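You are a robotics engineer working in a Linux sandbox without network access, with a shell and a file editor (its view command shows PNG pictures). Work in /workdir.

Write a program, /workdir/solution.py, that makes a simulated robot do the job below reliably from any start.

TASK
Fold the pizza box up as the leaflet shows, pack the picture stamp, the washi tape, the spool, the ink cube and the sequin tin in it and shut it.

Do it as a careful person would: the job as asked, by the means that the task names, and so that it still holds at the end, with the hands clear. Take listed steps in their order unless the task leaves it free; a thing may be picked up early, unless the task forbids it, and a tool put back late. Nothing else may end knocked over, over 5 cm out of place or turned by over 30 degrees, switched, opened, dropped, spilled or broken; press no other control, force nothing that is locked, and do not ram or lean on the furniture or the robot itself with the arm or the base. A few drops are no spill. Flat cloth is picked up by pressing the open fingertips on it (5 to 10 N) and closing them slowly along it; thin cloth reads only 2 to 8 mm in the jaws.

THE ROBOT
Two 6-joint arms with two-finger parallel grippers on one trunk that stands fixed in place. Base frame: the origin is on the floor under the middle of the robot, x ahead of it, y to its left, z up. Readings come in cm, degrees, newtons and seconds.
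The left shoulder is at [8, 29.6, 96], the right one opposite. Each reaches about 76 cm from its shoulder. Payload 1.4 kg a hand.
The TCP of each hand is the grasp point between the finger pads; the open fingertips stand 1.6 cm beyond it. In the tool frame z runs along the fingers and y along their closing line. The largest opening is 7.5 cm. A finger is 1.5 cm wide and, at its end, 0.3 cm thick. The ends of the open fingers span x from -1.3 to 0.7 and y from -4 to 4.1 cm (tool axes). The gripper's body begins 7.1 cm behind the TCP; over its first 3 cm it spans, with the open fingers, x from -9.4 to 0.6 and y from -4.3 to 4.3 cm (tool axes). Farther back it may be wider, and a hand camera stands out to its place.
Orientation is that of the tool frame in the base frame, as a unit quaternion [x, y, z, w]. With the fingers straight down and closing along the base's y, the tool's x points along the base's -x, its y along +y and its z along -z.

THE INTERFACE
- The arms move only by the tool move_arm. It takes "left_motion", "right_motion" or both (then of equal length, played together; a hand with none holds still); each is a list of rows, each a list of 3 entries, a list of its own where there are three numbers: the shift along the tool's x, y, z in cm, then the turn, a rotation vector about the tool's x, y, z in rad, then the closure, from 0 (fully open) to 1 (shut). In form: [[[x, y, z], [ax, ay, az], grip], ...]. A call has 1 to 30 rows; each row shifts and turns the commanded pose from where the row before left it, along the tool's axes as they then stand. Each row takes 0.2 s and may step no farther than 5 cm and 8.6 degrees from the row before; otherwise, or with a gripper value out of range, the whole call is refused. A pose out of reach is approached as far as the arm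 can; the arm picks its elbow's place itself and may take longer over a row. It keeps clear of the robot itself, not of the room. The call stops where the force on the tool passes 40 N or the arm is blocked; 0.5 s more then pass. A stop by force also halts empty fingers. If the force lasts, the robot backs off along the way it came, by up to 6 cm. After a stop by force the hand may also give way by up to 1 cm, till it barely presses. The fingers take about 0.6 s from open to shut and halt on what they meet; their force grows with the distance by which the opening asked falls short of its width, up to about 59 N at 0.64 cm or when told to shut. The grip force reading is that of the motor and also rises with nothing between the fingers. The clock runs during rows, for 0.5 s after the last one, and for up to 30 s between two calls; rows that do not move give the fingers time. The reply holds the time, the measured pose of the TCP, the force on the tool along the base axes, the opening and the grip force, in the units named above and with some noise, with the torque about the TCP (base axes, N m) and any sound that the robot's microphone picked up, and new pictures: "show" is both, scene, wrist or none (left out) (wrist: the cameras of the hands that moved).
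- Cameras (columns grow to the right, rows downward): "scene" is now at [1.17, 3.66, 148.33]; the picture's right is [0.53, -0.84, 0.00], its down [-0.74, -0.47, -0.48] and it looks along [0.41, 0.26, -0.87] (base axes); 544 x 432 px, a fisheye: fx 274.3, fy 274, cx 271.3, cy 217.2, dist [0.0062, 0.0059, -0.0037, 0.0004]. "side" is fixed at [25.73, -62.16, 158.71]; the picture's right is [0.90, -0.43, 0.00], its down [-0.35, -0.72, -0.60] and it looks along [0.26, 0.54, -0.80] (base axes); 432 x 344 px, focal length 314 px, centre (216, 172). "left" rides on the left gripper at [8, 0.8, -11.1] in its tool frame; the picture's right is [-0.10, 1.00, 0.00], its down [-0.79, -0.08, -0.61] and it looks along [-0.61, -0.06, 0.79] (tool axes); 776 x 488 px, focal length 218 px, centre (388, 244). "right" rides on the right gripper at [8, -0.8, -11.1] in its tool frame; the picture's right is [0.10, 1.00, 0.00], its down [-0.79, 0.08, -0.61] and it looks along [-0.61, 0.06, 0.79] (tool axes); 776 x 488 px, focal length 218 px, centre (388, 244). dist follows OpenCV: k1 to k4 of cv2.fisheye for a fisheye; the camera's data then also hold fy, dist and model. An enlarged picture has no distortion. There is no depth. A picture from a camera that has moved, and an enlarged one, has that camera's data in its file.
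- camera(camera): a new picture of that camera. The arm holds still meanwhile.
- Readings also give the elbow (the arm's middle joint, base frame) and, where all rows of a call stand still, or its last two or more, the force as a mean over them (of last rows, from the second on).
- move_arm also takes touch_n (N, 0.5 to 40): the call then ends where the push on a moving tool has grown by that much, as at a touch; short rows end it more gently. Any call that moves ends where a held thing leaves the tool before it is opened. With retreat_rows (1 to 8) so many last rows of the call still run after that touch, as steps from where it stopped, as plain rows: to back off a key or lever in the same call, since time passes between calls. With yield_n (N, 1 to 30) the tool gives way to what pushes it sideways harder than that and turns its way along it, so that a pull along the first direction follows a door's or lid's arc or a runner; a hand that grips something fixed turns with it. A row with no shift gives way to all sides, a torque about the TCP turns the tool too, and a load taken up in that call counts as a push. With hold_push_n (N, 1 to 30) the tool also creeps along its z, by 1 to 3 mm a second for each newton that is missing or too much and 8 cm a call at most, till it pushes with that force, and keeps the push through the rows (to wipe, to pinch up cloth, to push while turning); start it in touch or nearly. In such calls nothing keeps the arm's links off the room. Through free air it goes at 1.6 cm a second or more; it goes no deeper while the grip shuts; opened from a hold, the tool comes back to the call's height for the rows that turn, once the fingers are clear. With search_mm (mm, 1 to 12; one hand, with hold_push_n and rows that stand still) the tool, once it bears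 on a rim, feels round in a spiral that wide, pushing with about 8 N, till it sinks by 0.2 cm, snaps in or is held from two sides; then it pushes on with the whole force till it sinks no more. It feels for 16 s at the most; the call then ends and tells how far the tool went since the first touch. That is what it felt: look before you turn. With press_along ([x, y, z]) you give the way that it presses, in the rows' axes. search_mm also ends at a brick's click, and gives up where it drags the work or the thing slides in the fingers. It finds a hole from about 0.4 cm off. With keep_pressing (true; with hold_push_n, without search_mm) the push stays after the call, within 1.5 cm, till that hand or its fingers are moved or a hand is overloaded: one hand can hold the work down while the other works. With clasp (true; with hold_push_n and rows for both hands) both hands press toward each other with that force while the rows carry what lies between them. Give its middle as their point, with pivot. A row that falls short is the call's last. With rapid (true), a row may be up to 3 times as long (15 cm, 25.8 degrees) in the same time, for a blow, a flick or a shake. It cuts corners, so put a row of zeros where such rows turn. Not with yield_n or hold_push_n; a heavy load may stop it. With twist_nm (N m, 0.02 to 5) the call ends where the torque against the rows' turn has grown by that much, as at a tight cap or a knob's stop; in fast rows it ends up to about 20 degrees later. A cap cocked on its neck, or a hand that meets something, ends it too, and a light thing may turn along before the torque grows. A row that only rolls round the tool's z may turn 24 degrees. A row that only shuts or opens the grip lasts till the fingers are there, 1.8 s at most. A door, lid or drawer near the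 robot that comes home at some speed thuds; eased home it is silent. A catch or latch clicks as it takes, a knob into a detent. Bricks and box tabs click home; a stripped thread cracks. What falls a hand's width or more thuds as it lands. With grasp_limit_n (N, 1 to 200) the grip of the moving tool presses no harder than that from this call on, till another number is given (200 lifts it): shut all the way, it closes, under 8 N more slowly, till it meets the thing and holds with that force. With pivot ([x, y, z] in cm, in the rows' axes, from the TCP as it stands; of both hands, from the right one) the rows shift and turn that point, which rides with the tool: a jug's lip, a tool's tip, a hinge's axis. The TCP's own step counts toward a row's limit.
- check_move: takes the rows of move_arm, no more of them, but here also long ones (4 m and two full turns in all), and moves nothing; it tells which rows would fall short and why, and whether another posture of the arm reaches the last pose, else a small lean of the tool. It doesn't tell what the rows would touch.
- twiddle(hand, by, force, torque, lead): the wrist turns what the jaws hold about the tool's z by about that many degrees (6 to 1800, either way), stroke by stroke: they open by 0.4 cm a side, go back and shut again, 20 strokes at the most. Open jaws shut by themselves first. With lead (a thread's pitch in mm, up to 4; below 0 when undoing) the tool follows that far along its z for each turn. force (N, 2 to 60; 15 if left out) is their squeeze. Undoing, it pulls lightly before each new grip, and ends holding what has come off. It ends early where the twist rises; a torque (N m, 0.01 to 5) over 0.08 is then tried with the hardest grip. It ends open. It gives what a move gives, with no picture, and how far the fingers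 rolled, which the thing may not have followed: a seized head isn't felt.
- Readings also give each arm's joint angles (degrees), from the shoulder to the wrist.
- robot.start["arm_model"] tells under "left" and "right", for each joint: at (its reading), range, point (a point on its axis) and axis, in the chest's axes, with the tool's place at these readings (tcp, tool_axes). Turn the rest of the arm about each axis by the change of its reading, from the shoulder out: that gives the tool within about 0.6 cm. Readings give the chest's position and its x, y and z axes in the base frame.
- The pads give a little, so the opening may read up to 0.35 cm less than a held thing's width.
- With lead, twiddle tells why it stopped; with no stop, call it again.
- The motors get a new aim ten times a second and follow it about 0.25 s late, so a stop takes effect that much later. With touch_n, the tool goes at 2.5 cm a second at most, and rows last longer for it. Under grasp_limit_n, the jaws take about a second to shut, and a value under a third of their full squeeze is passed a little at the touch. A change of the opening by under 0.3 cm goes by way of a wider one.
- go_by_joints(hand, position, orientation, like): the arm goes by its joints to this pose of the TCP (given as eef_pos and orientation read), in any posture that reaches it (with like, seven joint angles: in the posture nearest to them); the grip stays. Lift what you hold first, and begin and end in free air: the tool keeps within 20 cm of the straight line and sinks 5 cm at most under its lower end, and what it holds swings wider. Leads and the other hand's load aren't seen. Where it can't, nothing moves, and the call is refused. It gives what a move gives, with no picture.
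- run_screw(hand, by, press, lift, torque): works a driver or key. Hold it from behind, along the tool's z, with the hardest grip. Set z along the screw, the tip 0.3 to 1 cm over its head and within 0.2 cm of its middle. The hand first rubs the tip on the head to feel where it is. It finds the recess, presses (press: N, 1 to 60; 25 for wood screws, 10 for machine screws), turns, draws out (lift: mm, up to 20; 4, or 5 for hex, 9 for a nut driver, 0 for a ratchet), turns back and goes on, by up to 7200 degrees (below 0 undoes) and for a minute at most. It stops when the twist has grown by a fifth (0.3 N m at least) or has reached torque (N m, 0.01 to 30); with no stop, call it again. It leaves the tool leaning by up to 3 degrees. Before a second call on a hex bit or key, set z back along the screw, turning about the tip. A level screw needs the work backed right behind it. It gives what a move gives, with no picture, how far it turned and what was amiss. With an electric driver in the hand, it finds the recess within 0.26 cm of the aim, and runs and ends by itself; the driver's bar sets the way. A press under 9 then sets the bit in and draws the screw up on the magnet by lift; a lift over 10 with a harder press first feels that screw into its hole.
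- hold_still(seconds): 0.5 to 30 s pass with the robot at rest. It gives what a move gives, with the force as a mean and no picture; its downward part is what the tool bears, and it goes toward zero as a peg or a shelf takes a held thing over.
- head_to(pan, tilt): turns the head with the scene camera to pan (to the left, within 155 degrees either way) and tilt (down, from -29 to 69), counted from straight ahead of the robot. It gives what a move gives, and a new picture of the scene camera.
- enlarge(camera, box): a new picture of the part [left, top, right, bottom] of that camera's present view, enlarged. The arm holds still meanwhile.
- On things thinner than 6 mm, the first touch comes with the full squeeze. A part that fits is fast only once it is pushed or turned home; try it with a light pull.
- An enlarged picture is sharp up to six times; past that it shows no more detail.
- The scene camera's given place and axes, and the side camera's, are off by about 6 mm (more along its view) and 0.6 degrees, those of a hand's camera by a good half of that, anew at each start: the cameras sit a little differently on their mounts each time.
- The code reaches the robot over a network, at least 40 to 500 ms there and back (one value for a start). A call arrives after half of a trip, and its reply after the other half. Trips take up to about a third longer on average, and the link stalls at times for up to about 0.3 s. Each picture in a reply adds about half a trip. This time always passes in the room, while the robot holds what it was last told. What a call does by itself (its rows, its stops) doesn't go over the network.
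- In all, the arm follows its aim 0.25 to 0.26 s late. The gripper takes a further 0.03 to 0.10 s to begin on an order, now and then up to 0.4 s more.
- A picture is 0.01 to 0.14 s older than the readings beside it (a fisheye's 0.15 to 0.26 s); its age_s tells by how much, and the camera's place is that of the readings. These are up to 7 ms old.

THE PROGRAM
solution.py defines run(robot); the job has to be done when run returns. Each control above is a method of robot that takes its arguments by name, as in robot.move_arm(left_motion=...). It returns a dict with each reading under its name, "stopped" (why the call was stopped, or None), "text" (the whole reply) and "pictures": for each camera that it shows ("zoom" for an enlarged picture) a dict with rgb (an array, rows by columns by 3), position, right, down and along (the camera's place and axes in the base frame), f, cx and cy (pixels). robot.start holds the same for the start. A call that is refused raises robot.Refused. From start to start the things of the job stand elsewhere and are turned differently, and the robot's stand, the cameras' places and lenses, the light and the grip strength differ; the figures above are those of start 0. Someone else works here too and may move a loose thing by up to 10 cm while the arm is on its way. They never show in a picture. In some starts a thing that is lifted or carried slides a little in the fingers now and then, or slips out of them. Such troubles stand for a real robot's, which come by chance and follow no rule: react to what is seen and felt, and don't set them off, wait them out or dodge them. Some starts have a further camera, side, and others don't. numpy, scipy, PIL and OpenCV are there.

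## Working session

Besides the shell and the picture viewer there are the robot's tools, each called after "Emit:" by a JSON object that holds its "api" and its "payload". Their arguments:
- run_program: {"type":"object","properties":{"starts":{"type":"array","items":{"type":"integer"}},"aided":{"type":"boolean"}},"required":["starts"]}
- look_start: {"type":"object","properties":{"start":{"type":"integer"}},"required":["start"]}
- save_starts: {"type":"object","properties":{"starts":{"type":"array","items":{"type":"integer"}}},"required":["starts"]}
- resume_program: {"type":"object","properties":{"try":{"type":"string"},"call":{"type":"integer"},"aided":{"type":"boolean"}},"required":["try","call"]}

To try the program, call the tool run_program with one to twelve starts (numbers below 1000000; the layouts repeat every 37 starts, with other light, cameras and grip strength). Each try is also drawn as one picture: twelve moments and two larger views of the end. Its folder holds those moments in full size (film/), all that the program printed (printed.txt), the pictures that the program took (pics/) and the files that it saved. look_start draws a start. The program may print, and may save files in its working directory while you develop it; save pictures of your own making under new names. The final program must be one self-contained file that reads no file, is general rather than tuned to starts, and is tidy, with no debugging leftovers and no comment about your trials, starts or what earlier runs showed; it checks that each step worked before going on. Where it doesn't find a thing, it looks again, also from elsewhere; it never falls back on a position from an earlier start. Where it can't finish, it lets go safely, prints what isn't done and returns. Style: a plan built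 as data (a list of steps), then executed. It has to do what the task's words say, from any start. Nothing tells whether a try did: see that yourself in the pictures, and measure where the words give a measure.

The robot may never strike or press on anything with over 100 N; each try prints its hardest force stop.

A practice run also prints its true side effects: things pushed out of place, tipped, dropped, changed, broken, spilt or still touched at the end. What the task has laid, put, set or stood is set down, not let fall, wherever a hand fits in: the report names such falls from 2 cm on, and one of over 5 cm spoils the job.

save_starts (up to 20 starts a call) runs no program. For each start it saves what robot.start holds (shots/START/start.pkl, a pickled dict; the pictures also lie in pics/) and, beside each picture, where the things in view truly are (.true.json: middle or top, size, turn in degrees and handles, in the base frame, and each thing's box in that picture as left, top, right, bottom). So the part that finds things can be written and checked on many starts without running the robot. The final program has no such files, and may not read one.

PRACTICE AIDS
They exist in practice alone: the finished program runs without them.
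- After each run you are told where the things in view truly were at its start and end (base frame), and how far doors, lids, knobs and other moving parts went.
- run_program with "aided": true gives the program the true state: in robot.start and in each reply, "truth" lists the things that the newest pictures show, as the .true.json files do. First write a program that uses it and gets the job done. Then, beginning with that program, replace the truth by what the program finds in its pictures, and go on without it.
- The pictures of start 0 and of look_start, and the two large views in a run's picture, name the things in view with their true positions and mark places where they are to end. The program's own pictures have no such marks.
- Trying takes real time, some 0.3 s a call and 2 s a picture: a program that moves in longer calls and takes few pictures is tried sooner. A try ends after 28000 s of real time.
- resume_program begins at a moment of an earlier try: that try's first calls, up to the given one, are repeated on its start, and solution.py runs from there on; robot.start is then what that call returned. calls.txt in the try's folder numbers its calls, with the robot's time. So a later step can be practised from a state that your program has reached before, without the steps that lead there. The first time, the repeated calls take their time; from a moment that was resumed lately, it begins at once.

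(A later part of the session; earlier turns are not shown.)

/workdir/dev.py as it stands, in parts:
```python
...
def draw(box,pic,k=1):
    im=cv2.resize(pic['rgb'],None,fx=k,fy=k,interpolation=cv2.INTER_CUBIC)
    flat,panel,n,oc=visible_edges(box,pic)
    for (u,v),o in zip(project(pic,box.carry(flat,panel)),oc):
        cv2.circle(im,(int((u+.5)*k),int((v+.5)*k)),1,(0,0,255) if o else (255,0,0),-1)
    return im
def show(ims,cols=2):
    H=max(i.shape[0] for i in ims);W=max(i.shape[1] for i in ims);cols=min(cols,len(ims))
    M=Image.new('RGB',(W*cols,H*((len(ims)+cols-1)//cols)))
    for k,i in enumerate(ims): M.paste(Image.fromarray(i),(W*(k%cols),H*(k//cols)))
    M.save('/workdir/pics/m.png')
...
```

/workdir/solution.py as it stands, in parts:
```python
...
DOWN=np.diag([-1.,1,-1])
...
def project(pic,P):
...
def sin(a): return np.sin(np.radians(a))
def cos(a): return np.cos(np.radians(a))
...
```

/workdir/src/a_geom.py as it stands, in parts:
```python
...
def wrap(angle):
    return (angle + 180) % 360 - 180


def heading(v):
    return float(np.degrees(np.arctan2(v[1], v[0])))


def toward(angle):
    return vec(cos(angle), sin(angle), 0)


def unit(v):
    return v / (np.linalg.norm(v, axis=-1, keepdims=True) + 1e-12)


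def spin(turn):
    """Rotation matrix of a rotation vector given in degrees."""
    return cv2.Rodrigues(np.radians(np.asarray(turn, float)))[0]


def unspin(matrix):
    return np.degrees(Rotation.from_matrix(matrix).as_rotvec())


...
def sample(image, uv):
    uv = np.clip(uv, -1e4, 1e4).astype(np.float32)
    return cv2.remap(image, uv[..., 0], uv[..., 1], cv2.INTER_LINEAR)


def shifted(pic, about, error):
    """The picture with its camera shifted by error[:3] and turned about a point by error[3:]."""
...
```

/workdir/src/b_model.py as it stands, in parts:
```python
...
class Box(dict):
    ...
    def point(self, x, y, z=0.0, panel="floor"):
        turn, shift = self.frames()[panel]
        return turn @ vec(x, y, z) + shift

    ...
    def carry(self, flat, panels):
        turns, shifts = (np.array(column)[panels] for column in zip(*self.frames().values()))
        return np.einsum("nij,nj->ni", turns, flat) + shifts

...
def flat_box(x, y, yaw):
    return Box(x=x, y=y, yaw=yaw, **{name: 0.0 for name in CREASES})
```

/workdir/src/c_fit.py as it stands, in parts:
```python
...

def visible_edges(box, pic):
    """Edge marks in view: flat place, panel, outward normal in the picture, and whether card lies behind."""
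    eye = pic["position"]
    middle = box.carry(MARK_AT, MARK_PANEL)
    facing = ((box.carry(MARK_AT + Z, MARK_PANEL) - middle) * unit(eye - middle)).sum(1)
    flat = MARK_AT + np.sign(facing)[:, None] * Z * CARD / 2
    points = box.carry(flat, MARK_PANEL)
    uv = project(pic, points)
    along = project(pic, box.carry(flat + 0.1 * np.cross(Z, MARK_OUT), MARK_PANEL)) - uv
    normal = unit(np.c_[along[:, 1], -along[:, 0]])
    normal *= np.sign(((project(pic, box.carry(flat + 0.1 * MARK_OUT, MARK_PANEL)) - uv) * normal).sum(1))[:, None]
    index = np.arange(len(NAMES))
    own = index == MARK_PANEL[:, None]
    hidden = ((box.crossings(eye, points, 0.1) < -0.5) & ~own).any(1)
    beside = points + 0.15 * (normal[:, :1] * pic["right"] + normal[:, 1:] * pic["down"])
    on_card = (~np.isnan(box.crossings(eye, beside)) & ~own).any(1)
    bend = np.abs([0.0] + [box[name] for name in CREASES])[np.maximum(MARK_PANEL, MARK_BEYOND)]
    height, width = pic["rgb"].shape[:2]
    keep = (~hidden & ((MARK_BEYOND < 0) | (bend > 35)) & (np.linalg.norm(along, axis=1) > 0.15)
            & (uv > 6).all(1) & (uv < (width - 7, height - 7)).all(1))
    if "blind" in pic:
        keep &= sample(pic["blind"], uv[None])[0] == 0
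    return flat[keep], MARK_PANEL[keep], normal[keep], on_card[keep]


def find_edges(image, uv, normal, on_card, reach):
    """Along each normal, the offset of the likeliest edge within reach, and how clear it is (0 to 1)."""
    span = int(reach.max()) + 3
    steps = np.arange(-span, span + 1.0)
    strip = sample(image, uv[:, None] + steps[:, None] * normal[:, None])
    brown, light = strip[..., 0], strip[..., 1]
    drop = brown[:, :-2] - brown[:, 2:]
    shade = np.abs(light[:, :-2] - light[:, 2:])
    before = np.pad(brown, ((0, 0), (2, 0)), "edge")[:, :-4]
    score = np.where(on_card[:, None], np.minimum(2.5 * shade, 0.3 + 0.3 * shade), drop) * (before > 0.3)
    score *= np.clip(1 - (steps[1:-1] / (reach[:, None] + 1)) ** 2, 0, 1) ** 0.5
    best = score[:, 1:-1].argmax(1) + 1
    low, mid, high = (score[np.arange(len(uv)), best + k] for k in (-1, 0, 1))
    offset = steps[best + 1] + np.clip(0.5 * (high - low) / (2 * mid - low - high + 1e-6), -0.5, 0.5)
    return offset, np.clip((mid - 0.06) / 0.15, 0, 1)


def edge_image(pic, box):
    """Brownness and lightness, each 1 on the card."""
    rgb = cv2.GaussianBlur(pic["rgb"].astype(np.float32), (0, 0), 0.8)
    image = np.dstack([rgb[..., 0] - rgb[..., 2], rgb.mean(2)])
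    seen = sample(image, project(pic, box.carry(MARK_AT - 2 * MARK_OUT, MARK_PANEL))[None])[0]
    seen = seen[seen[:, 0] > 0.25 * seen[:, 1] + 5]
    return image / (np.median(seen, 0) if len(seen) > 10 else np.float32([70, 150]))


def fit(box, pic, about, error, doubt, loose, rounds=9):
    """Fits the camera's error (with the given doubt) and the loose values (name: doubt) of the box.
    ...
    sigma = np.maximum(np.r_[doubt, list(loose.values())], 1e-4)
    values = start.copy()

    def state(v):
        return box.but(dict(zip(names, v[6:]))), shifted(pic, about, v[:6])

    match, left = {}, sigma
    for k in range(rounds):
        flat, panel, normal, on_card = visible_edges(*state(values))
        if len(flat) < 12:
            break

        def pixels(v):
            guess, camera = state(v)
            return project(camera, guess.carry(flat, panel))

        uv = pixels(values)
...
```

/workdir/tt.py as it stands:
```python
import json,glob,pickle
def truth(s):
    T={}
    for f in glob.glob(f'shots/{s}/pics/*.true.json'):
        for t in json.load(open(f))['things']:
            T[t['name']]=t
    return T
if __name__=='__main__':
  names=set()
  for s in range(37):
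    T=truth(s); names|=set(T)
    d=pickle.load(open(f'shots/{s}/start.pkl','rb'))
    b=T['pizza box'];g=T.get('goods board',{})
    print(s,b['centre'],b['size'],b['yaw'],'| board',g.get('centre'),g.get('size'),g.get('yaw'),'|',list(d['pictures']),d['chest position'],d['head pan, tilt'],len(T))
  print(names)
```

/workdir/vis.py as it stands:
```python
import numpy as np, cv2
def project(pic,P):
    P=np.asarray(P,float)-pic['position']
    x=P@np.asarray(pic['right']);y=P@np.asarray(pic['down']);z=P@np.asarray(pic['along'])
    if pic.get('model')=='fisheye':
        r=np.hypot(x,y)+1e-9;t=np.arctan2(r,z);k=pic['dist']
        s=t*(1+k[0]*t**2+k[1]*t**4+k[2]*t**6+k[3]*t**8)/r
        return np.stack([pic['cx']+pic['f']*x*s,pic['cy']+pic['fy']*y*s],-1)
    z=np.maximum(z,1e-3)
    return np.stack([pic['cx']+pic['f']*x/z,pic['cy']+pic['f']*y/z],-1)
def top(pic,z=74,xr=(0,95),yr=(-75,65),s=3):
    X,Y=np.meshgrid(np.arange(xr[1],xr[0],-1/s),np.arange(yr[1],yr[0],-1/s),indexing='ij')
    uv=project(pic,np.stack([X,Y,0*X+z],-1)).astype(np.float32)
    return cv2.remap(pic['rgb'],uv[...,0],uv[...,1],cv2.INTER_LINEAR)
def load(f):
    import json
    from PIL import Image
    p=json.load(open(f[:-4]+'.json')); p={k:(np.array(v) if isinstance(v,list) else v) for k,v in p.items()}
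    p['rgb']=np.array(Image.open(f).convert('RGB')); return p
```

View /workdir/pics/m.png

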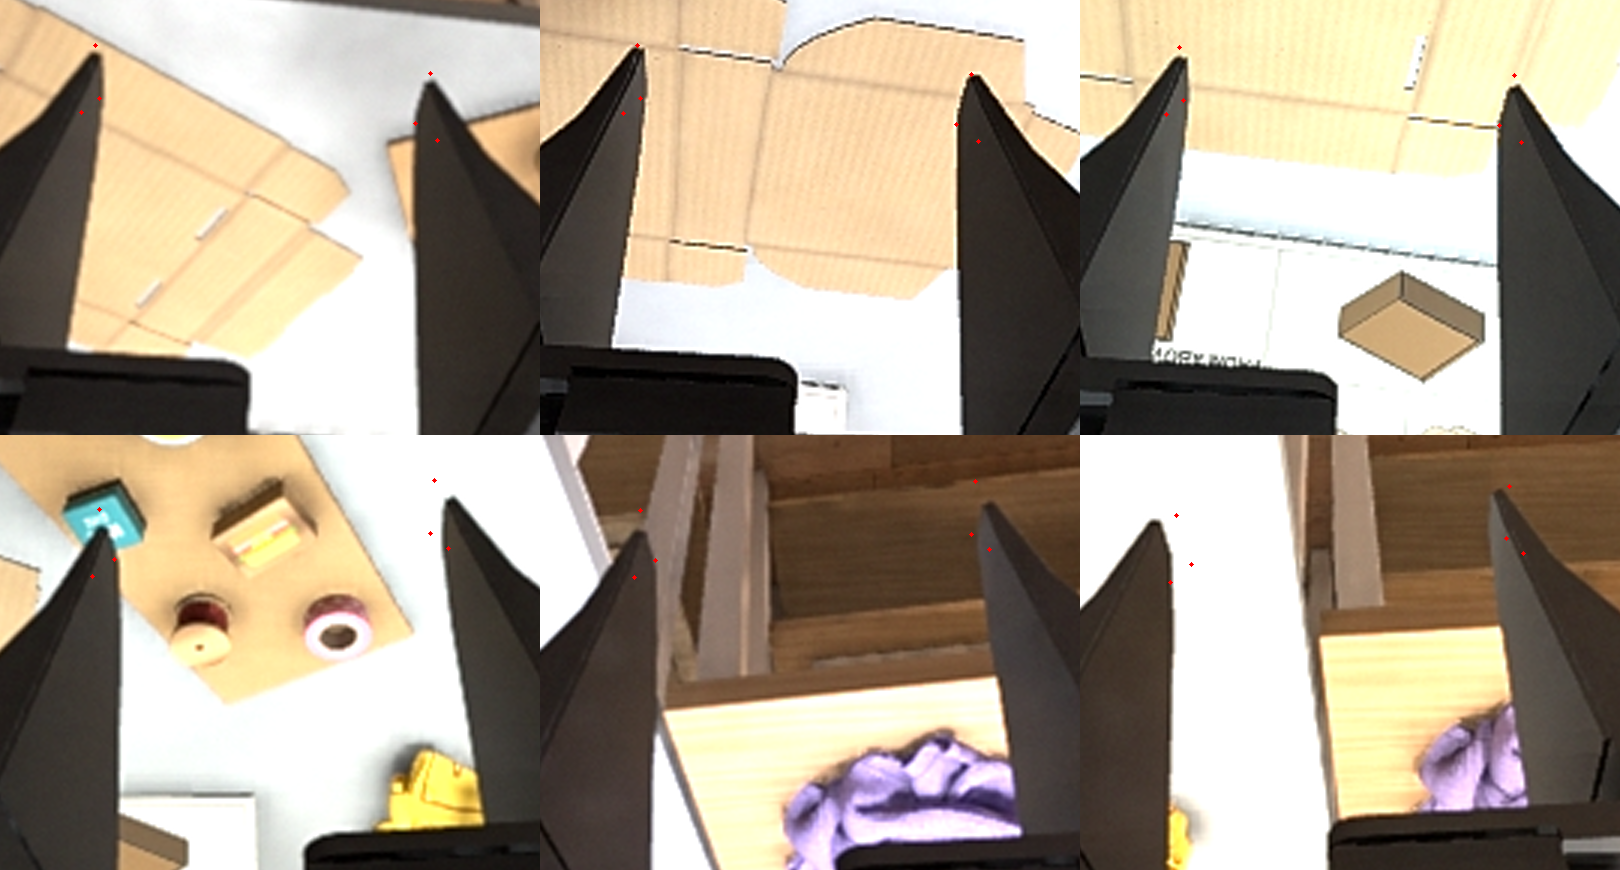

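```bash
cd /workdir; python3 - <<'E'
s=open('src/c_fit.py').read()
s=s.replace('''def visible_edges(box, pic):''','''def visible_edges(box, pic, image):''')
s=s.replace('''& (uv < (width - 7, height - 7)).all(1))
    if "blind" in pic:
        keep &= sample(pic["blind"], uv[None])[0] == 0
''','''& (uv < (width - 7, height - 7)).all(1) & (sample(image, uv[None])[0, :, 2] > 0.5))
''')
s=s.replace('''    score *= np.clip(''','''    score *= strip[:, 1:-1, 2] * np.clip(''')
s=s.replace('''"""Brownness and lightness, each 1 on the card."""''','''"""Brownness and lightness, each 1 on the card, and a mask that is 0 on the robot's dark parts."""''')
s=s.replace('''    return image / (np.median(seen, 0) if len(seen) > 10 else np.float32([70, 150]))
''','''    image /= np.percentile(seen, 65, axis=0) if len(seen) > 10 else (70, 150)
    dark = ((image[..., 0] < 0.22) & (image[..., 1] < 0.45)).astype(np.uint8)
    dark = cv2.dilate(cv2.erode(dark, np.ones((9, 9))), np.ones((17, 17)))
    return np.dstack([image, 1 - dark])
''')
s=s.replace('visible_edges(*state(values))','visible_edges(*state(values), image)')
open('src/c_fit.py','w').write(s)
s=open('dev.py').read().replace('visible_edges(box,pic)','visible_edges(box,pic,edge_image(pic,box))');open('dev.py','w').write(s)
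E
cat > src/d_arm.py <<'E'
# The arms. A pose is that of the point midway between the fingertips.

TIP = vec(0, 0, 1.6)
WIDEST = 7.5
JOINTS = [0, 1, 3, 4, 5, 6]


class Trouble(Exception):
    """A step could not be done."""


def hand_turn(yaw, lean=0.0, lean_to=0.0):
    """Fingers down and the hand's back facing yaw, then leant so that the tips lead toward lean_to."""
    return spin(np.cross(toward(lean_to), Z) * lean) @ spin(Z * yaw) @ DOWN


class Arm:
    """One arm: its kinematics, its last command, and how far it truly lies from its readings."""

    def __init__(self, name, start):
        model = start["arm_model"][name]
        self.name = name
        self.zero, self.range, self.axes = (np.array(model[k])[JOINTS] for k in ("at", "range", "axis"))
        self.pivots = np.array(model["point"])[JOINTS] + start["chest position"]
        self.zero_turn = Rotation.from_matrix(np.array(model["tool_axes"]).T).as_matrix()
        self.zero_tip = np.array(model["tcp"]) + start["chest position"] + self.zero_turn @ TIP
        self.error = np.zeros(6)
        self.mount = np.zeros(3)
        self.read(start)
        self.command = (self.tip, self.turn, self.width)

    def read(self, reply):
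        self.turn = Rotation.from_quat(reply[self.name + "_orientation"]).as_matrix()
        self.tip = reply[self.name + "_eef_pos"] + self.turn @ TIP
        self.width = reply[self.name + "_width"]
        self.force = np.array(reply[self.name + "_contact_force"])
        self.joints = np.array(reply[self.name + "_joint angles"])[JOINTS]

    def true(self, tip, turn):
        return tip + self.error[:3], spin(self.error[3:]) @ turn

    def as_read(self, tip, turn):
        return tip - self.error[:3], spin(-self.error[3:]) @ turn

    def bearing(self, point):
        return heading(point - self.pivots[0])

    def forward(self, joints):
        turn, shift, pivots, axes = np.eye(3), np.zeros(3), [], []
        for pivot, axis, change in zip(self.pivots, self.axes, joints - self.zero):
            pivots.append(turn @ pivot + shift)
            axes.append(turn @ axis)
            step = spin(axes[-1] * change)
            turn, shift = step @ turn, step @ (shift - pivots[-1]) + pivots[-1]
        return turn @ self.zero_tip + shift, turn @ self.zero_turn, np.array(pivots), np.array(axes)

    def solve(self, tip, turn):
        """Joint angles for a pose, and their least distance from a limit (below 0: out of reach)."""
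        side = self.axes[0][2]
        roll = wrap(self.bearing(tip) - heading(np.cross(turn[:, 1], Z) - turn[:, 0]))
        joints = vec(side * self.bearing(tip), 50, 65, 50, 90, side * roll)
        for _ in range(25):
            at, has, pivots, axes = self.forward(joints)
            miss = np.r_[tip - at, 20 * cv2.Rodrigues(turn @ has.T)[0][:, 0]]
            if np.linalg.norm(miss) < 0.05:
                return joints, min((joints - self.range[:, 0]).min(), (self.range[:, 1] - joints).min())
            slope = np.vstack([np.cross(axes, at - pivots).T, 20 * axes.T])
            step = np.degrees(np.linalg.solve(slope.T @ slope + np.eye(6), slope.T @ miss))
            joints = joints + step * min(1, 25 / np.abs(step).max())
        return joints, -30.0

    def view(self, pic):
        return dict(pic, position=pic["position"] + self.turn @ self.mount)


def ray(pic, u, v):
    return unit(pic["along"] + (pic["right"] * (u - pic["cx"]) + pic["down"] * (v - pic["cy"])) / pic["f"])


def find_mount(arm, pic):
    """How far the hand's camera sits from its given place, from where the open fingertips show."""
    grey = cv2.GaussianBlur(pic["rgb"].max(2), (0, 0), 1.2)
    scale = pic["f"] / 14.6
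    corners = [arm.tip + arm.turn @ vec(0.55, y, -0.05) for y in (-3.8, 3.8)]
    rays = []
    for corner in corners:
        u, v = project(pic, corner)
        left, top = max(0, int(u - 1.2 * scale)), max(0, int(v - 1.2 * scale))
        patch = grey[top:int(v + 1.6 * scale), left:int(u + 1.2 * scale)]
        dark = patch < (np.percentile(patch, 3) + np.percentile(patch, 65)) / 2
        _, labels, stats, _ = cv2.connectedComponentsWithStats(
            cv2.morphologyEx(dark.astype(np.uint8), cv2.MORPH_OPEN, np.ones((5, 5))))
        if len(stats) < 2:
            return None
        rows, columns = np.nonzero(labels == 1 + stats[1:, 4].argmax())
        rays.append(ray(pic, left + columns[rows < rows.min() + 0.08 * scale].mean(), top + rows.min() - 1))
    depths = np.linalg.lstsq(np.c_[-rays[0], rays[1]], corners[1] - corners[0], rcond=None)[0]
    eyes = [corner - depth * r for corner, depth, r in zip(corners, depths, rays)]
    mount = arm.turn.T @ (np.mean(eyes, 0) - pic["position"])
    return mount if np.linalg.norm(eyes[0] - eyes[1]) < 0.2 and np.linalg.norm(mount) < 1.5 else None


class Body:
    """The robot's moves, in true poses."""

    def __init__(self, robot):
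        self.robot = robot
        self.left, self.right = self.arms = [Arm(name, robot.start) for name in ("left", "right")]
        self.reply = robot.start

    def note(self, reply):
        self.reply = reply
        for arm in self.arms:
            arm.read(reply)

    def move_both(self, paths, pace=3.0, swing=8.0, **options):
        """Moves arms through their lists of (tip, turn, opening), pace cm and swing degrees to a row."""
        rows = {arm: [] for arm in paths}
        for poses in zip(*paths.values()):
            goals = {arm: (*arm.as_read(tip, turn), width) for arm, (tip, turn, width) in zip(paths, poses)}
            legs = {arm: (goal[0] - arm.command[0], unspin(arm.command[1].T @ goal[1])) for arm, goal in goals.items()}
            count = int(max(max(np.linalg.norm(s) / pace, np.linalg.norm(t) / swing) for s, t in legs.values())) + 1
            for arm, (shift, turning) in legs.items():
                _, turn, width = arm.command
                step = spin(turning / count)
                for opening in np.linspace(width, goals[arm][2], count + 1)[1:]:
                    rows[arm].append([(turn.T @ shift / count + TIP - step @ TIP).tolist(),
                                      np.radians(turning / count).tolist(),
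                                      float(np.clip(1 - opening / WIDEST, 0, 1))])
                    turn = turn @ step
                arm.command = goals[arm]
        for first in range(0, max(map(len, rows.values())), 30):
            self.note(self.robot.move_arm(
                **{arm.name + "_motion": rows[arm][first:first + 30] for arm in rows}, **options))
            if self.reply["stopped"]:
                for arm in rows:
                    arm.command = (arm.tip, arm.turn, arm.command[2])
                return False
        return True

    def move(self, arm, *poses, **options):
        return self.move_both({arm: poses}, **options)


E
cat > src/x_dbg.py <<'E'
import time,pickle
from PIL import Image
np.set_printoptions(precision=2,suppress=True,linewidth=170)
def tr(r):
    o=[]
    for t in r.get('truth',[]):
        n=t['name'].replace('pizza box','').strip().replace('right ','R').replace('left ','L').replace('front ','f').replace('back ','b').replace('lid w','w')
        if 'now' in t and abs(t['now'])>1.5: o.append(f"{n} {t['now']:.0f}")
        if n=='': o.append(f"{t['centre'][0]},{t['centre'][1]},{t['yaw']:.0f}"+(f" t{t['tilt']}" if t['tilt'] else ''))
    return '; '.join(sorted(o))
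TN={'front wall':'front','wall top':'top','inner wall':'inner','back wall':'back','lid flap':'flap','right lid wing':'right wing','left lid wing':'left wing'}
def tbox(r,box=None):
    box=box or flat_box(0,0,0);ch={}
    for t in r['truth']:
        n=t['name'].replace('pizza box','').strip()
        if n=='': ch.update(x=t['centre'][0],y=t['centre'][1],yaw=t['yaw'])
        elif 'now' in t: ch[TN.get(n,n)]=t['now']
    return box.but(ch)
def dump(box,pic,tag,n=[0]):
    im=pic['rgb'].copy()
    flat,panel,_,oc=visible_edges(box,pic,edge_image(pic,box))
    for (u,v),o in zip(project(pic,box.carry(flat,panel)),oc):
        cv2.circle(im,(int(u+.5),int(v+.5)),1,(0,0,255) if o else (255,0,0),-1)
    n[0]+=1;Image.fromarray(im).save(f'{n[0]:03d}_{tag}.jpg',quality=90)
def patch(robot):
    if 'arm_model' not in robot.start: robot.start['arm_model']=ARM_MODEL
def rep(b,arm,tag):
    print(tag,(arm.tip-arm.command[0]).round(1),arm.force.round(0),arm.width,b.reply[arm.name+'_grasp_force'],tr(b.reply),b.reply['stopped'] or '',*[l for l in b.reply['text'].split('\n') if 'sound' in l or 'click' in l or 'heard' in l])
E
python3 -c "
import pickle
print('ARM_MODEL=',pickle.load(open('shots/0/start.pkl','rb'))['arm_model'])" >> src/x_dbg.py
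cat > e0.py <<'E'
def calib(b,arm,box):
    P=box.point(0,0,14);a=arm.bearing(P)
    b.move(arm,(P,hand_turn(a,10 if arm.name=='right' else 25,a),7.5))
    pic=b.robot.enlarge(camera=arm.name,box=[300,165,476,275])['pictures']['zoom']
    arm.mount=find_mount(arm,pic);print('mount',arm.mount)
def look(b,arm,box):
    pic=arm.view(b.robot.camera(camera=arm.name)['pictures'][arm.name])
    bx,e,m,_=fit(box,pic,arm.tip,arm.error,[.5,.5,.5,2,2,2],{})
    arm.error=e;print('err',e,round(m['all'],2));dump(bx,shifted(pic,arm.tip,e),arm.name)
E
cat > e.py <<'E'
def run(robot):
    patch(robot);b=Body(robot);arm=b.right
    robot.head_to(pan=-15,tilt=62)
    box=tbox(b.reply);calib(b,arm,box)
    def pose(ui,zi,psi,w,g=None):
        d=U*cos(psi)+Z*sin(psi)
        return (H+U*ui+Z*zi+d*w/2,hand_turn(box['yaw']-90,psi,heading(U)),w if g is None else g)
    for s,name in ((1,'right side'),(-1,'left side')):
      for k in range(3):
        box=tbox(b.reply,box);U=box.way(s,0);H=box.point(s*8.15,0,CARD)
        if box[name]>25:break
        b.move(arm,pose(-1.6,7,-2.5,7.3),pose(-1.6,1.5,-2.5,7.3));look(b,arm,box)
        b.move(arm,pose(-1.6,1.0,-2.5,7.3),pose(-1.7,.1,-2.5,7.3),pose(-2.1,-.1,-2.5,7.3),pose(-2.1,-.9,-2.5,7.3),pace=.4);rep(b,arm,'down')
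        b.move(arm,*[pose(-2.1,-.9,-2.5,7.2,0)]*2,grasp_limit_n=11);rep(b,arm,'shut')
        w=arm.width;a=w-5.13
        for ph in (15,35,55):
            u=a+5.13*cos(ph);z=5.13*sin(ph)-.3
            b.move(arm,pose(-2.1+(7.2-w)/2,-1.0,np.degrees(np.arctan2(z,u)),np.hypot(u,z),0),pace=1,swing=5);rep(b,arm,ph)
            if arm.width<4:break
        R=arm.command[1];psi=np.degrees(np.arctan2(z,u))
        b.move(arm,*[pose(-2.0,0,psi,7.3)]*2,pose(-2.5,1,psi,7.3),pose(-2.5,7,0,7.3));rep(b,arm,'off')
E
cat > mk.sh <<'E'
cd /workdir; cat src/[a-x]_*.py e0.py e.py > solution.py; python3 -m py_compile solution.py; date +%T
E
sh mk.sh
```

```text
13:21:01
```

Emit:
{"api": "run_program", "payload": {"starts": [8], "aided": true}}

```text
start 8: the program ran to its end; ended at 88 s after 44 calls; force stops 4, the hardest at 46 N; side effects: none; picture: runs/012_start8/film.png
truly, at the start (base frame, cm): pizza box middle [39.3, -10.4, 74.1], turned 179.0 degrees; picture stamp middle [46.9, 28.5, 75.9], turned -79.0 degrees; pizza box inside top [39.3, -10.6, 74.3], turned 179.0 degrees; washi tape middle [56.1, 29.5, 75.7], turned -85.0 degrees; spool middle [52.2, 21.7, 76.3], turned -85.0 degrees; ink cube middle [42.6, 20.6, 75.8], turned -94.0 degrees; sequin tin middle [37.8, 27.6, 75.9], turned -85.0 degrees; pizza box right side middle [28.6, -10.2, 74.1], turned to -0.0 degrees (shut 90.0, open 0.0); pizza box right front ear middle [28.9, 1.1, 74.1], turned to -0.0 degrees (shut 90.0, open 0.0); pizza box front wall middle [39.6, 0.8, 74.1], turned to -0.0 degrees (shut 90.0, open 0.0); pizza box wall top middle [39.6, 3.7, 74.1], turned to -0.0 degrees (shut 90.0, open 0.0); pizza box right back ear middle [28.4, -21.4, 74.1], turned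 to 0.0 degrees (shut 90.0, open 0.0); pizza box inner wall middle [39.7, 6.6, 74.1], turned to -0.0 degrees (shut 90.0, open 0.0); pizza box back wall middle [39.1, -21.6, 74.1], turned to -0.0 degrees (shut 90.0, open 0.0); pizza box left side middle [50.0, -10.6, 74.1], turned to -0.0 degrees (shut 90.0, open 0.0); pizza box left front ear middle [50.3, 0.6, 74.1], turned to -0.0 degrees (shut 90.0, open 0.0)
truly, at the end (base frame, cm): pizza box middle [37.4, -12.3, 74.2], turned 177.0 degrees; picture stamp middle [46.9, 28.5, 75.9], turned -79.0 degrees; pizza box inside top [37.4, -12.5, 74.3], turned 177.0 degrees; washi tape middle [56.1, 29.5, 75.7], turned -85.0 degrees; spool middle [52.2, 21.7, 76.3], turned -85.0 degrees; ink cube middle [42.6, 20.6, 75.8], turned -94.0 degrees; sequin tin middle [37.8, 27.6, 75.9], turned -85.0 degrees; pizza box left side middle [48.1, -12.8, 74.2], turned to 0.1 degrees (shut 90.0, open 0.0); pizza box left front ear middle [48.7, -1.6, 74.2], turned to 0.3 degrees (shut 90.0, open 0.0); pizza box left back ear middle [47.6, -24.0, 74.2], turned to 0.3 degrees (shut 90.0, open 0.0); pizza box front wall middle [38.0, -1.1, 74.2], turned to 0.0 degrees (shut 90.0, open 0.0); pizza box back wall middle [36.9, -23.5, 74.2], turned to -0.0 degrees (shut 90.0, open 0.0); pizza box wall top middle [38.1, 1.8, 74.2], turned to -0.0 degrees (shut 90.0, open 0.0); pizza box inner wall middle [38.2, 4.6, 74.2], turned to -0.0 degrees (shut 90.0, open 0.0); pizza box right side middle [26.8, -11.8, 74.6], turned to 9.7 degrees (shut 90.0, open 0.0); pizza box leaflet middle [69.5, -9.8, 87.3], turned -93.0 degrees
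truly, parts that move: pizza box right side turns from 90 (shut) to 0 (open) degrees: -0 at the start, -0 to 38.3 on the way, 9.7 at the end; pizza box right front ear turns from 90 (shut) to 0 (open) degrees: -0 at the start, -0 to 0.5 on the way, 0.4 at the end; pizza box front wall turns from 90 (shut) to 0 (open) degrees: -0 at the start, -0 to 0.3 on the way, 0 at the end; pizza box wall top turns from 90 (shut) to 0 (open) degrees: -0 at the start, -0 to -0 on the way, -0 at the end; pizza box right back ear turns from 90 (shut) to 0 (open) degrees: 0 at the start, 0 to 0.5 on the way, 0.5 at the end; pizza box inner wall turns from 90 (shut) to 0 (open) degrees: -0 at the start, -0 to -0 on the way, -0 at the end; pizza box back wall turns from 90 (shut) to 0 (open) degrees: -0 at the start, -0 to 0.1 on the way, -0 at the end; pizza box left side turns from 90 (shut) to 0 (open) degrees: -0 at the start, -0 to 1.7 on the way, 0.1 at the end
-10.4,179 stopped in row 1 (right hand): the force on the tool passed its limit at 40 N (the readings are from after the stop); the commanded pose is now the measured one
15 [-0.  -0.5  0.9] [-2.  4. 28.] 5.81 0.0 39.3,-10.5,179 
35 [ 0.6 -0.4  0.9] [ 6.  3. 25.] 3.48 0.1 39.2,-10.5,179 
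off [-0.2 -0.1 -0.2] [ 4.  3. -0.] 7.31 0.1 39.1,-10.5,179 
err [ 0.48 -0.25  0.51 -1.1  -2.5   0.85] 0.94
down [-0.8 -0.7  0.7] [-9.  3. 32.] 7.2 0.1 39.1,-10.5,179 
shut [-0.7 -0.8  0.7] [-4.  5. 32.] 6.39 7.4 39.0,-10.5,179 
15 [-0.7 -0.7  1. ] [-4.  4. 30.] 6.29 7.3 39.0,-10.5,179; Rside 16 
35 [-0.6 -0.5  1.5] [ 3.  4. 28.] 6.06 7.5 39.0,-10.5,179; Rside 38 
55 [-1.3 -0.5  1.9] [-5. -4. 20.] 4.86 0.1 38.1,-11.0,179; Rside 18 
off [-0.9 -0.3 -3.1] [4. 2. 6.] 7.23 0.0 38.1,-11.0,179; Rside 18 
err [ 0.48 -0.17  0.48 -2.09 -2.27  1.14] 0.2
down [0. 0. 0.] [2. 5. 7.] 7.3 0.0 36.5,-11.9,177 stopped in row 18 (right hand): the force on the tool passed its limit at 46 N (the readings are from after the stop); the commanded pose is now the measured one
shut [0. 0. 0.] [-1.  2.  7.] 6.83 0.1 36.5,-12.0,178 stopped in row 2 (right hand): the force on the tool passed its limit at 43 N (the readings are from after the stop); the commanded pose is now the measured one
15 [-1.  -0.7  1.3] [-4.  4. 28.] 5.37 0.2 36.5,-12.1,178; Rside 9 
35 [-0.2 -0.5  0.9] [-2. -2.  5.] 2.21 0.0 36.2,-12.0,178; Rside 9 
off [-0.   0.1 -0.1] [ 4.  3. -2.] 7.25 0.0 36.6,-12.0,178; Rside 9 
err [ 0.34  0.09  0.5  -1.7  -1.81  1.64] 0.95
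down [0.4 0.1 1.2] [ 5.  3. 15.] 7.24 0.1 36.6,-12.0,178; Rside 9 
shut [0.4 0.1 1.2] [ 3.  3. 13.] 6.22 6.4 36.5,-12.0,178; Rside 9 
15 [-0.2  0.   0.9] [ 1.  5. 12.] 3.49 0.2 36.9,-12.0,177; Rside 9 
off [0.  0.  0.4] [-7. -3.  0.] 7.25 0.1 36.7,-12.1,178; Rside 10 
err [ 0.32  0.08  0.53 -1.69 -1.82  1.63] 0.91
down [0.4 0.2 1.2] [ 6.  4. 14.] 7.24 0.0 36.7,-12.1,178; Rside 10 
shut [0.3 0.1 1.2] [-0. -0. 15.] 6.61 6.7 36.7,-12.1,178; Rside 10 
15 [-0.3  0.   0.9] [-1.  4. 16.] 4.22 0.8 37.0,-12.1,177; Rside 10 
35 [ 0.2 -0.   0.4] [2. 2. 1.] 2.13 0.1 38.0,-12.2,176; Rside 10 
off [0.1 0.2 0.4] [-7. -3.  0.] 7.33 0.0 37.2,-12.2,177; Rside 10 
err [ 0.29 -0.07  0.49 -1.68 -1.77  0.78] 0.89
down [0.4 0.1 1.2] [ 1.  0. 15.] 7.3 0.0 37.2,-12.3,177; Rside 10 
shut [0.4 0.  1.2] [ 4.  3. 14.] 6.45 9.1 37.2,-12.3,177; Lside 2; Rside 10 
15 [-0.3 -0.1  0.9] [ 1.  5. 10.] 3.62 0.7 37.7,-12.3,177; Rside 10 
off [ 0.1 -0.1  0.3] [-8. -4.  1.] 7.26 0.0 37.4,-12.3,177; Rside 10
```

```bash
cd /workdir; python3 - <<'E'
from dev import *
from scipy.optimize import least_squares
d=pickle.load(open(f'shots/8/start.pkl','rb'));R=Arm('right',d);L=Arm('left',d)
data=[(R,[29.6,-10.4,74.2],hand_turn(89,-2.5,179),[-.8,-.7,.7],[-9,3,32],None),
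(R,[46,-12,74.2],hand_turn(88,-2.5,0),[.4,.1,1.2],[5,3,15],None),
(R,[25.3,-15.2,73.8],hand_turn(90),[-1.83-.13,-.16,.22],[-6.6,2.2,9.5],[.5,4.7,-1.2]),
(R,[25.3,-15.2,73.8],hand_turn(90,15,0),[-1.51-.1,-.19,.19],[-14.8,5,28.1],[-.1,3.6,-.3]),
(L,[45,-5,74],hand_turn(-85,25,-80),[-.15,-.03,.93],[-6.1,5.7,15.2],[.3,0,.1]),
(R,[42.8,-9.7,87.4],hand_turn(0),[-.04,-.19,-.1],[10.6,3.8,.6],[-.1,-.2,.3])]
for K in ([80,80,80,10,10,10],[80,80,80,40,10,10],[80,80,80,40,15,15]):
  print(K)
  for arm,p,T,e,F,w in data:
    q,m=arm.solve(vec(*p),T);at,_,pv,ax=arm.forward(q)
    J=np.vstack([np.cross(ax,at-pv).T/100,ax.T]);x=J@np.diag(1/np.array(K))@J.T@np.r_[F,0,0,0]
    print((x[:3]*100).round(2),e,np.degrees(x[3:]).round(1),w)
E
```

```text
[80, 80, 80, 10, 10, 10]
[-1.88  0.63  3.75] [-0.8, -0.7, 0.7] [-0.1  3.5 -0.1] None
[6.51 2.71 5.  ] [0.4, 0.1, 1.2] [  4.8 -14.3   1.4] None
[-3.33 -0.44  0.42] [-1.96, -0.16, 0.22] [-0.5  7.3 -0.7] [0.5, 4.7, -1.2]
[-2.06  1.07  0.95] [-1.61, -0.19, 0.19] [1.5 4.4 1.2] [-0.1, 3.6, -0.3]
[-1.19  0.32  3.44] [-0.15, -0.03, 0.93] [0.2 3.1 0.7] [0.3, 0, 0.1]
[7.99 3.12 0.28] [-0.04, -0.19, -0.1] [  7.4 -18.   -1.5] [-0.1, -0.2, 0.3]
[80, 80, 80, 40, 10, 10]
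[0.54 3.17 3.41] [-0.8, -0.7, 0.7] [ 5.6 -2.  -0.1] None
[4.82 1.78 5.25] [0.4, 0.1, 1.2] [  2.7 -10.5   1.4] None
[-1.84  1.05  0.16] [-1.96, -0.16, 0.22] [ 2.8  4.  -0.7] [0.5, 4.7, -1.2]
[-0.83  2.69  1.  ] [-1.61, -0.19, 0.19] [5.2 1.6 1.2] [-0.1, 3.6, -0.3]
[ 0.67 -1.21  3.97] [-0.15, -0.03, 0.93] [-3.3 -1.1  0.7] [0.3, 0, 0.1]
[3.09 0.71 1.12] [-0.04, -0.19, -0.1] [ 2.1 -7.  -1.5] [-0.1, -0.2, 0.3]
[80, 80, 80, 40, 15, 15]
[0.77 3.   3.46] [-0.8, -0.7, 0.7] [ 5.  -2.5  0.5] None
[4.65 2.04 5.19] [0.4, 0.1, 1.2] [  3.5 -10.    1. ] None
[-1.44  0.69  0.25] [-1.96, -0.16, 0.22] [ 1.7  2.8 -0.1] [0.5, 4.7, -1.2]
[-0.47  2.41  1.16] [-1.61, -0.19, 0.19] [4.2 0.5 1.6] [-0.1, 3.6, -0.3]
[ 0.81 -1.08  3.96] [-0.15, -0.03, 0.93] [-2.9 -1.5  0.5] [0.3, 0, 0.1]
[3.03 0.8  1.13] [-0.04, -0.19, -0.1] [ 2.4 -6.8 -1.2] [-0.1, -0.2, 0.3]
```

```bash
cd /workdir; cat >> e0.py <<'E'
LOG=[]
_note=Body.note
def note(s,r):
    _note(s,r);LOG.append(({k:v for k,v in r.items() if k!='pictures'},{a.name:a.command for a in s.arms}));pickle.dump(LOG,open('log.pkl','wb'))
Body.note=note
E
cat > e.py <<'E'
def run(robot):
    patch(robot);b=Body(robot);arm=b.right
    for P,T,k in (([33,-15,74],hand_turn(90),.8),([40,-10,74],hand_turn(20),1),([47,-10,74],hand_turn(-60),1.6),([47,-12,74],hand_turn(90,30,0),1.4)):
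        P=vec(*P)
        b.move(arm,(P+Z*5,T,0),(P+Z*.3,T,0))
        for d in ([0,0,-.6],[0,0,-1.0],[.7,0,-1],[-.7,0,-1],[0,.7,-1],[0,-.7,-1],[0,0,-1.2]):
            b.move(arm,*[(P+vec(*d)*(1,1,k),T,0)]*3,pace=.5)
        b.move(arm,(P+Z*5,T,0))
E
sh mk.sh
```

```text
13:24:08
```

Emit:
{"api": "run_program", "payload": {"starts": [8]}}

```text
start 8: the program ran to its end; ended at 61 s after 36 calls; force stops 0; side effects: none; picture: runs/013_start8/film.png
truly, at the start (base frame, cm): pizza box middle [39.3, -10.4, 74.1], turned 179.0 degrees; picture stamp middle [46.9, 28.5, 75.9], turned -79.0 degrees; pizza box inside top [39.3, -10.6, 74.3], turned 179.0 degrees; washi tape middle [56.1, 29.5, 75.7], turned -85.0 degrees; spool middle [52.2, 21.7, 76.3], turned -85.0 degrees; ink cube middle [42.6, 20.6, 75.8], turned -94.0 degrees; sequin tin middle [37.8, 27.6, 75.9], turned -85.0 degrees; pizza box right side middle [28.6, -10.2, 74.1], turned to -0.0 degrees (shut 90.0, open 0.0); pizza box right front ear middle [28.9, 1.1, 74.1], turned to -0.0 degrees (shut 90.0, open 0.0); pizza box front wall middle [39.6, 0.8, 74.1], turned to -0.0 degrees (shut 90.0, open 0.0); pizza box wall top middle [39.6, 3.7, 74.1], turned to -0.0 degrees (shut 90.0, open 0.0); pizza box right back ear middle [28.4, -21.4, 74.1], turned to 0.0 degrees (shut 90.0, open 0.0); pizza box inner wall middle [39.7, 6.6, 74.1], turned to -0.0 degrees (shut 90.0, open 0.0); pizza box back wall middle [39.1, -21.6, 74.1], turned to -0.0 degrees (shut 90.0, open 0.0); pizza box left side middle [50.0, -10.6, 74.1], turned to -0.0 degrees (shut 90.0, open 0.0); pizza box left front ear middle [50.3, 0.6, 74.1], turned to -0.0 degrees (shut 90.0, open 0.0)
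truly, at the end (base frame, cm): pizza box middle [40.5, -10.5, 74.2], turned 178.0 degrees; picture stamp middle [46.9, 28.5, 75.9], turned -79.0 degrees; pizza box inside top [40.5, -10.6, 74.3], turned 178.0 degrees; washi tape middle [56.1, 29.5, 75.7], turned -85.0 degrees; spool middle [52.2, 21.7, 76.3], turned -85.0 degrees; ink cube middle [42.6, 20.6, 75.8], turned -94.0 degrees; sequin tin middle [37.8, 27.6, 75.9], turned -85.0 degrees; pizza box left side middle [51.2, -10.8, 74.2], turned to 0.1 degrees (shut 90.0, open 0.0); pizza box left back ear middle [50.9, -22.0, 74.2], turned to 0.1 degrees (shut 90.0, open 0.0); pizza box back wall middle [40.2, -21.7, 74.2], turned to -0.0 degrees (shut 90.0, open 0.0); pizza box left front ear middle [51.6, 0.5, 74.2], turned to 0.0 degrees (shut 90.0, open 0.0); pizza box front wall middle [40.9, 0.7, 74.2], turned to 0.0 degrees (shut 90.0, open 0.0); pizza box right side middle [29.8, -10.2, 74.2], turned to 0.1 degrees (shut 90.0, open 0.0); pizza box wall top middle [40.9, 3.6, 74.2], turned to -0.0 degrees (shut 90.0, open 0.0); pizza box right back ear middle [29.5, -21.3, 74.2], turned to 0.1 degrees (shut 90.0, open 0.0); pizza box inner wall middle [41.0, 6.5, 74.2], turned to -0.0 degrees (shut 90.0, open 0.0)
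truly, parts that move: pizza box right side turns from 90 (shut) to 0 (open) degrees: -0 at the start, -0 to 0.1 on the way, 0.1 at the end; pizza box right front ear turns from 90 (shut) to 0 (open) degrees: -0 at the start, -0 to -0 on the way, -0 at the end; pizza box front wall turns from 90 (shut) to 0 (open) degrees: -0 at the start, -0 to -0 on the way, 0 at the end; pizza box wall top turns from 90 (shut) to 0 (open) degrees: -0 at the start, -0 to -0 on the way, -0 at the end; pizza box right back ear turns from 90 (shut) to 0 (open) degrees: 0 at the start, 0 to 0.1 on the way, 0.1 at the end; pizza box inner wall turns from 90 (shut) to 0 (open) degrees: -0 at the start, -0 to -0 on the way, -0 at the end; pizza box back wall turns from 90 (shut) to 0 (open) degrees: -0 at the start, -0 to 0.1 on the way, -0 at the end; pizza box left side turns from 90 (shut) to 0 (open) degrees: -0 at the start, -0 to 0.1 on the way, 0.1 at the end
```

```bash
cd /workdir; python3 - <<'E'
from dev import *
d=pickle.load(open(f'shots/8/start.pkl','rb'));arm=Arm('right',d)
LOG=pickle.load(open('runs/013_start8/log.pkl','rb'))
DQ=[];TT=[]
for r,c in LOG:
    arm.read(r);q,_=arm.solve(arm.tip,arm.turn);qc,_=arm.solve(*c['right'][:2]);at,T,pv,ax=arm.forward(q)
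    tcp=at-T@TIP
    J=np.vstack([np.cross(ax,tcp-pv).T/100,ax.T]);tau=J.T@np.r_[arm.force,r['right_moment']]
    if r['stopped']:continue
    DQ.append(q-qc);TT.append(tau)
    if len(DQ)%2:print((arm.tip-c['right'][0]).round(1),arm.force.round(),(q-qc).round(1),tau.round(1))
DQ=np.radians(DQ);TT=np.array(TT)
for j in range(6): print(j,(DQ[:,j]@TT[:,j])/(DQ[:,j]@DQ[:,j]),(TT[:,j]@TT[:,j])/(DQ[:,j]@TT[:,j]),np.corrcoef(DQ[:,j],TT[:,j])[0,1])
E
```

```text
[-0.1 -0.1  0.3] [1. 1. 1.] [ 0.  -0.7  0.2  0.5  0.1  0. ] [ 0.2 -0.6 -0.7 -0.2 -0.  -0. ]
[-0.1 -0.2  0.7] [-1.  2. 19.] [ 0.1 -1.2 -0.   1.5  0.5 -0. ] [ 0.7 -5.5 -2.7  0.4  0.2  0. ]
[ 0.5 -0.1  0.7] [ 0.  2. 18.] [ 0.2 -1.  -0.2  0.5  1.7  0. ] [ 0.5 -5.5 -3.3 -0.1  0.3 -0. ]
[-0.1  0.4  0.7] [-3.  7. 23.] [ 0.4 -1.1 -0.4  1.3 -0.3  0.4] [ 2.4 -7.  -4.3 -0.1 -0.4  0.1]
[ 0.1 -0.2  0. ] [-1.  1. -4.] [-0.1  0.1 -0.   0.1  0.4 -0.1] [ 0.4  1.   0.5 -0.2 -0.3  0. ]
[-0.  -0.1  0.8] [-0.  0. 14.] [-0.  -0.6 -0.7  1.7 -0.  -0.1] [ 0.2 -5.2 -2.3  0.7 -0.1  0. ]
[-0.7 -0.1  1.1] [-2. -0. 18.] [ 0.1 -1.3 -0.1  2.7 -0.4 -0. ] [ 0.2 -6.6 -2.4  1.3 -0.1 -0. ]
[-0.2 -0.5  1.1] [-1. -3. 18.] [-0.1 -1.3 -0.3  2.5  0.8 -0.6] [-0.8 -6.5 -2.4  1.3  0.3 -0.1]
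[-0.1  0.   1.3] [-1.  1. 22.] [-0.1 -1.6 -0.3  2.  -0.7 -0.4] [ 0.4 -8.2 -3.7  0.9 -0.3 -0. ]
[-0.2 -0.   0.4] [-1. -0.  2.] [-0.  -1.1  1.2 -0.4 -0.1 -0.1] [ 0.1 -0.8 -0.1  0.3 -0.1 -0. ]
[-0.4  0.1  1.7] [-2. -4. 26.] [-0.3 -2.  -0.   2.5 -1.5 -0.4] [ -1.2 -10.4  -4.4   1.   -0.6  -0.1]
[0.2 0.2 1.6] [ 1. -6. 25.] [-0.5 -1.7 -0.6  1.7 -1.5 -0.6] [ -2.5 -10.6  -5.2   0.2  -0.2  -0.1]
[-0.4  0.8  1.6] [ 1. -2. 25.] [-0.1 -1.9  0.1  1.7 -2.9 -0.4] [ -1.1 -10.8  -5.5   0.1  -0.6   0. ]
[-0.2 -0.2  0. ] [ 1.  0. -3.] [-0.3 -0.7  1.3 -0.6 -0.4 -0.4] [-0.1  1.   0.3 -0.3  0.1  0. ]
[ 0.3 -0.1  0.6] [-2.  0.  6.] [-0.1 -0.8  0.2 -0.3  0.8 -0.1] [ 0.6 -2.3 -0.8 -0.1  0.3 -0. ]
[ 0.7 -0.1  1.1] [-6. -1. 10.] [ 0.1 -1.   0.4 -1.3  1.9 -0.3] [ 0.6 -3.2 -0.3  0.2  0.7 -0. ]
[ 0.7 -0.5  1. ] [-4. -3.  9.] [-0.1 -0.9  0.3 -0.7  2.5 -0.9] [-0.3 -2.6  0.   0.4  0.8 -0.1]
[ 1.1 -0.2  1.3] [-5. -2. 11.] [-0.  -0.9  0.2 -1.9  2.5 -1.1] [ 0.3 -3.8 -0.7  0.   0.9 -0.1]
0 224.35910091566515 279.9862679040885 0.9042149238432635
1 289.8416989464108 315.8432649687154 0.8929126494632156
2 108.14788153828184 1073.346367907183 0.6305806097946813
3 18.789338294396696 25.91974075114033 0.8130151556301833
4 14.577376363529218 18.020105106747835 0.8996805384562403
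5 9.233654487050954 14.17921181007695 0.7817502331490335
```

```bash
cd /workdir
python3 - <<'E'
s=open('src/d_arm.py').read()
s=s.replace('''JOINTS = [0, 1, 3, 4, 5, 6]
''','''JOINTS = [0, 1, 3, 4, 5, 6]
STIFFNESS = vec(250, 280, 300, 20, 17, 12)  # N m per radian
''')
s=s.replace('''    def view(self, pic):''','''    def pressing(self, pose, force, point=None):
        """The pose to command so that the soft arm rests at the given one, pushing at a point."""
        tip, turn, width = pose
        _, _, pivots, axes = self.forward(self.solve(tip, turn)[0])
        give = np.cross(axes, (tip if point is None else point) - pivots) @ force / 100 / STIFFNESS
        return tip + give @ np.cross(axes, tip - pivots), spin(np.degrees(give @ axes)) @ turn, width

    def view(self, pic):''')
open('src/d_arm.py','w').write(s)
E
cat > e.py <<'E'
def run(robot):
    patch(robot);b=Body(robot);arm=b.right
    robot.head_to(pan=-15,tilt=62)
    box=tbox(b.reply);calib(b,arm,box)
    def pose(a,zi,psi,w,N=0,g=None):
        d=U*cos(psi)+Z*sin(psi);P=H-U*a+Z*zi
        return arm.pressing((P+d*w/2,hand_turn(box['yaw']-90,psi,heading(U)),w if g is None else g),-Z*N,P)
    for s,name in ((-1,'left side'),):
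        L=5.13
        box=tbox(b.reply,box);U=box.way(s,0);H=box.point(s*8.15,0,CARD)
        b.move(arm,pose(1.6,7,-2.5,7.3),pose(1.6,1.5,-2.5,7.3));look(b,arm,box)
        for z in (.6,.3,0,-.3):
            b.move(arm,*[pose(1.6,z,-3,7.3)]*3,pace=.5);rep(b,arm,z)
        b.move(arm,pose(1.9,0,-3,7.3),pose(1.9,0,-3,7.3,24),pace=.5);rep(b,arm,'down');e=arm.error;look(b,arm,box);arm.error=e
        b.move(arm,*[pose(1.9,0,-3,7.2,24,6.3)]*3,grasp_limit_n=11);rep(b,arm,'shut')
        w=arm.width;a=w-L
        for k in range(3):
            ph=np.degrees(np.arccos(min(1,(w-a)/L)));d=L*sin(ph)
            for psi in (12,28):
                ww=np.sqrt(max(1,L*L-(d+a*sin(psi))**2))+a*cos(psi)
                b.move(arm,pose(a,0,psi,ww,24,ww-.6),pace=1,swing=4);rep(b,arm,psi)
            b.move(arm,*[pose(a,0,psi,ww+1,10)]*3,pose(a,0,0,7.2,10),pose(a,0,0,7.2,20));rep(b,arm,'rel')
            box=tbox(b.reply,box);ww=a+L*cos(box[name])
            if k==2 or box[name]<4:break
            b.move(arm,pose(a,0,0,ww+.4,20),*[pose(a,0,0,ww,24,ww-.6)]*3,pace=.3);rep(b,arm,'shut');w=ww
        b.move(arm,pose(a,2,0,7.2))
        if box[name]<35:return
        for lean in (0,15,30,45):
            box=tbox(b.reply,box);U=box.way(s,0);H=box.point(s*8.15,0,CARD/2)
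            def gp(l,w): 
                T=hand_turn(box['yaw']-90,l,heading(U));return (H-T[:,2]*1.5,T,w)
            l0=max(0,box[name]-90)
            b.move(arm,gp(l0,7),gp(l0,5),gp(l0,3),gp(l0,1),*[gp(l0,0)]*3,grasp_limit_n=30)
            b.move(arm,arm.pressing(gp(lean,0),-3*Z),swing=5);rep(b,arm,f'lean{lean}')
            if lean==30:robot.camera(camera='right')
            b.move(arm,*[gp(lean,7)]*4);rep(b,arm,'rel')
        for k in range(2):print(tr(robot.hold_still(seconds=8)))
E
sh mk.sh
```

```text
13:26:53
```

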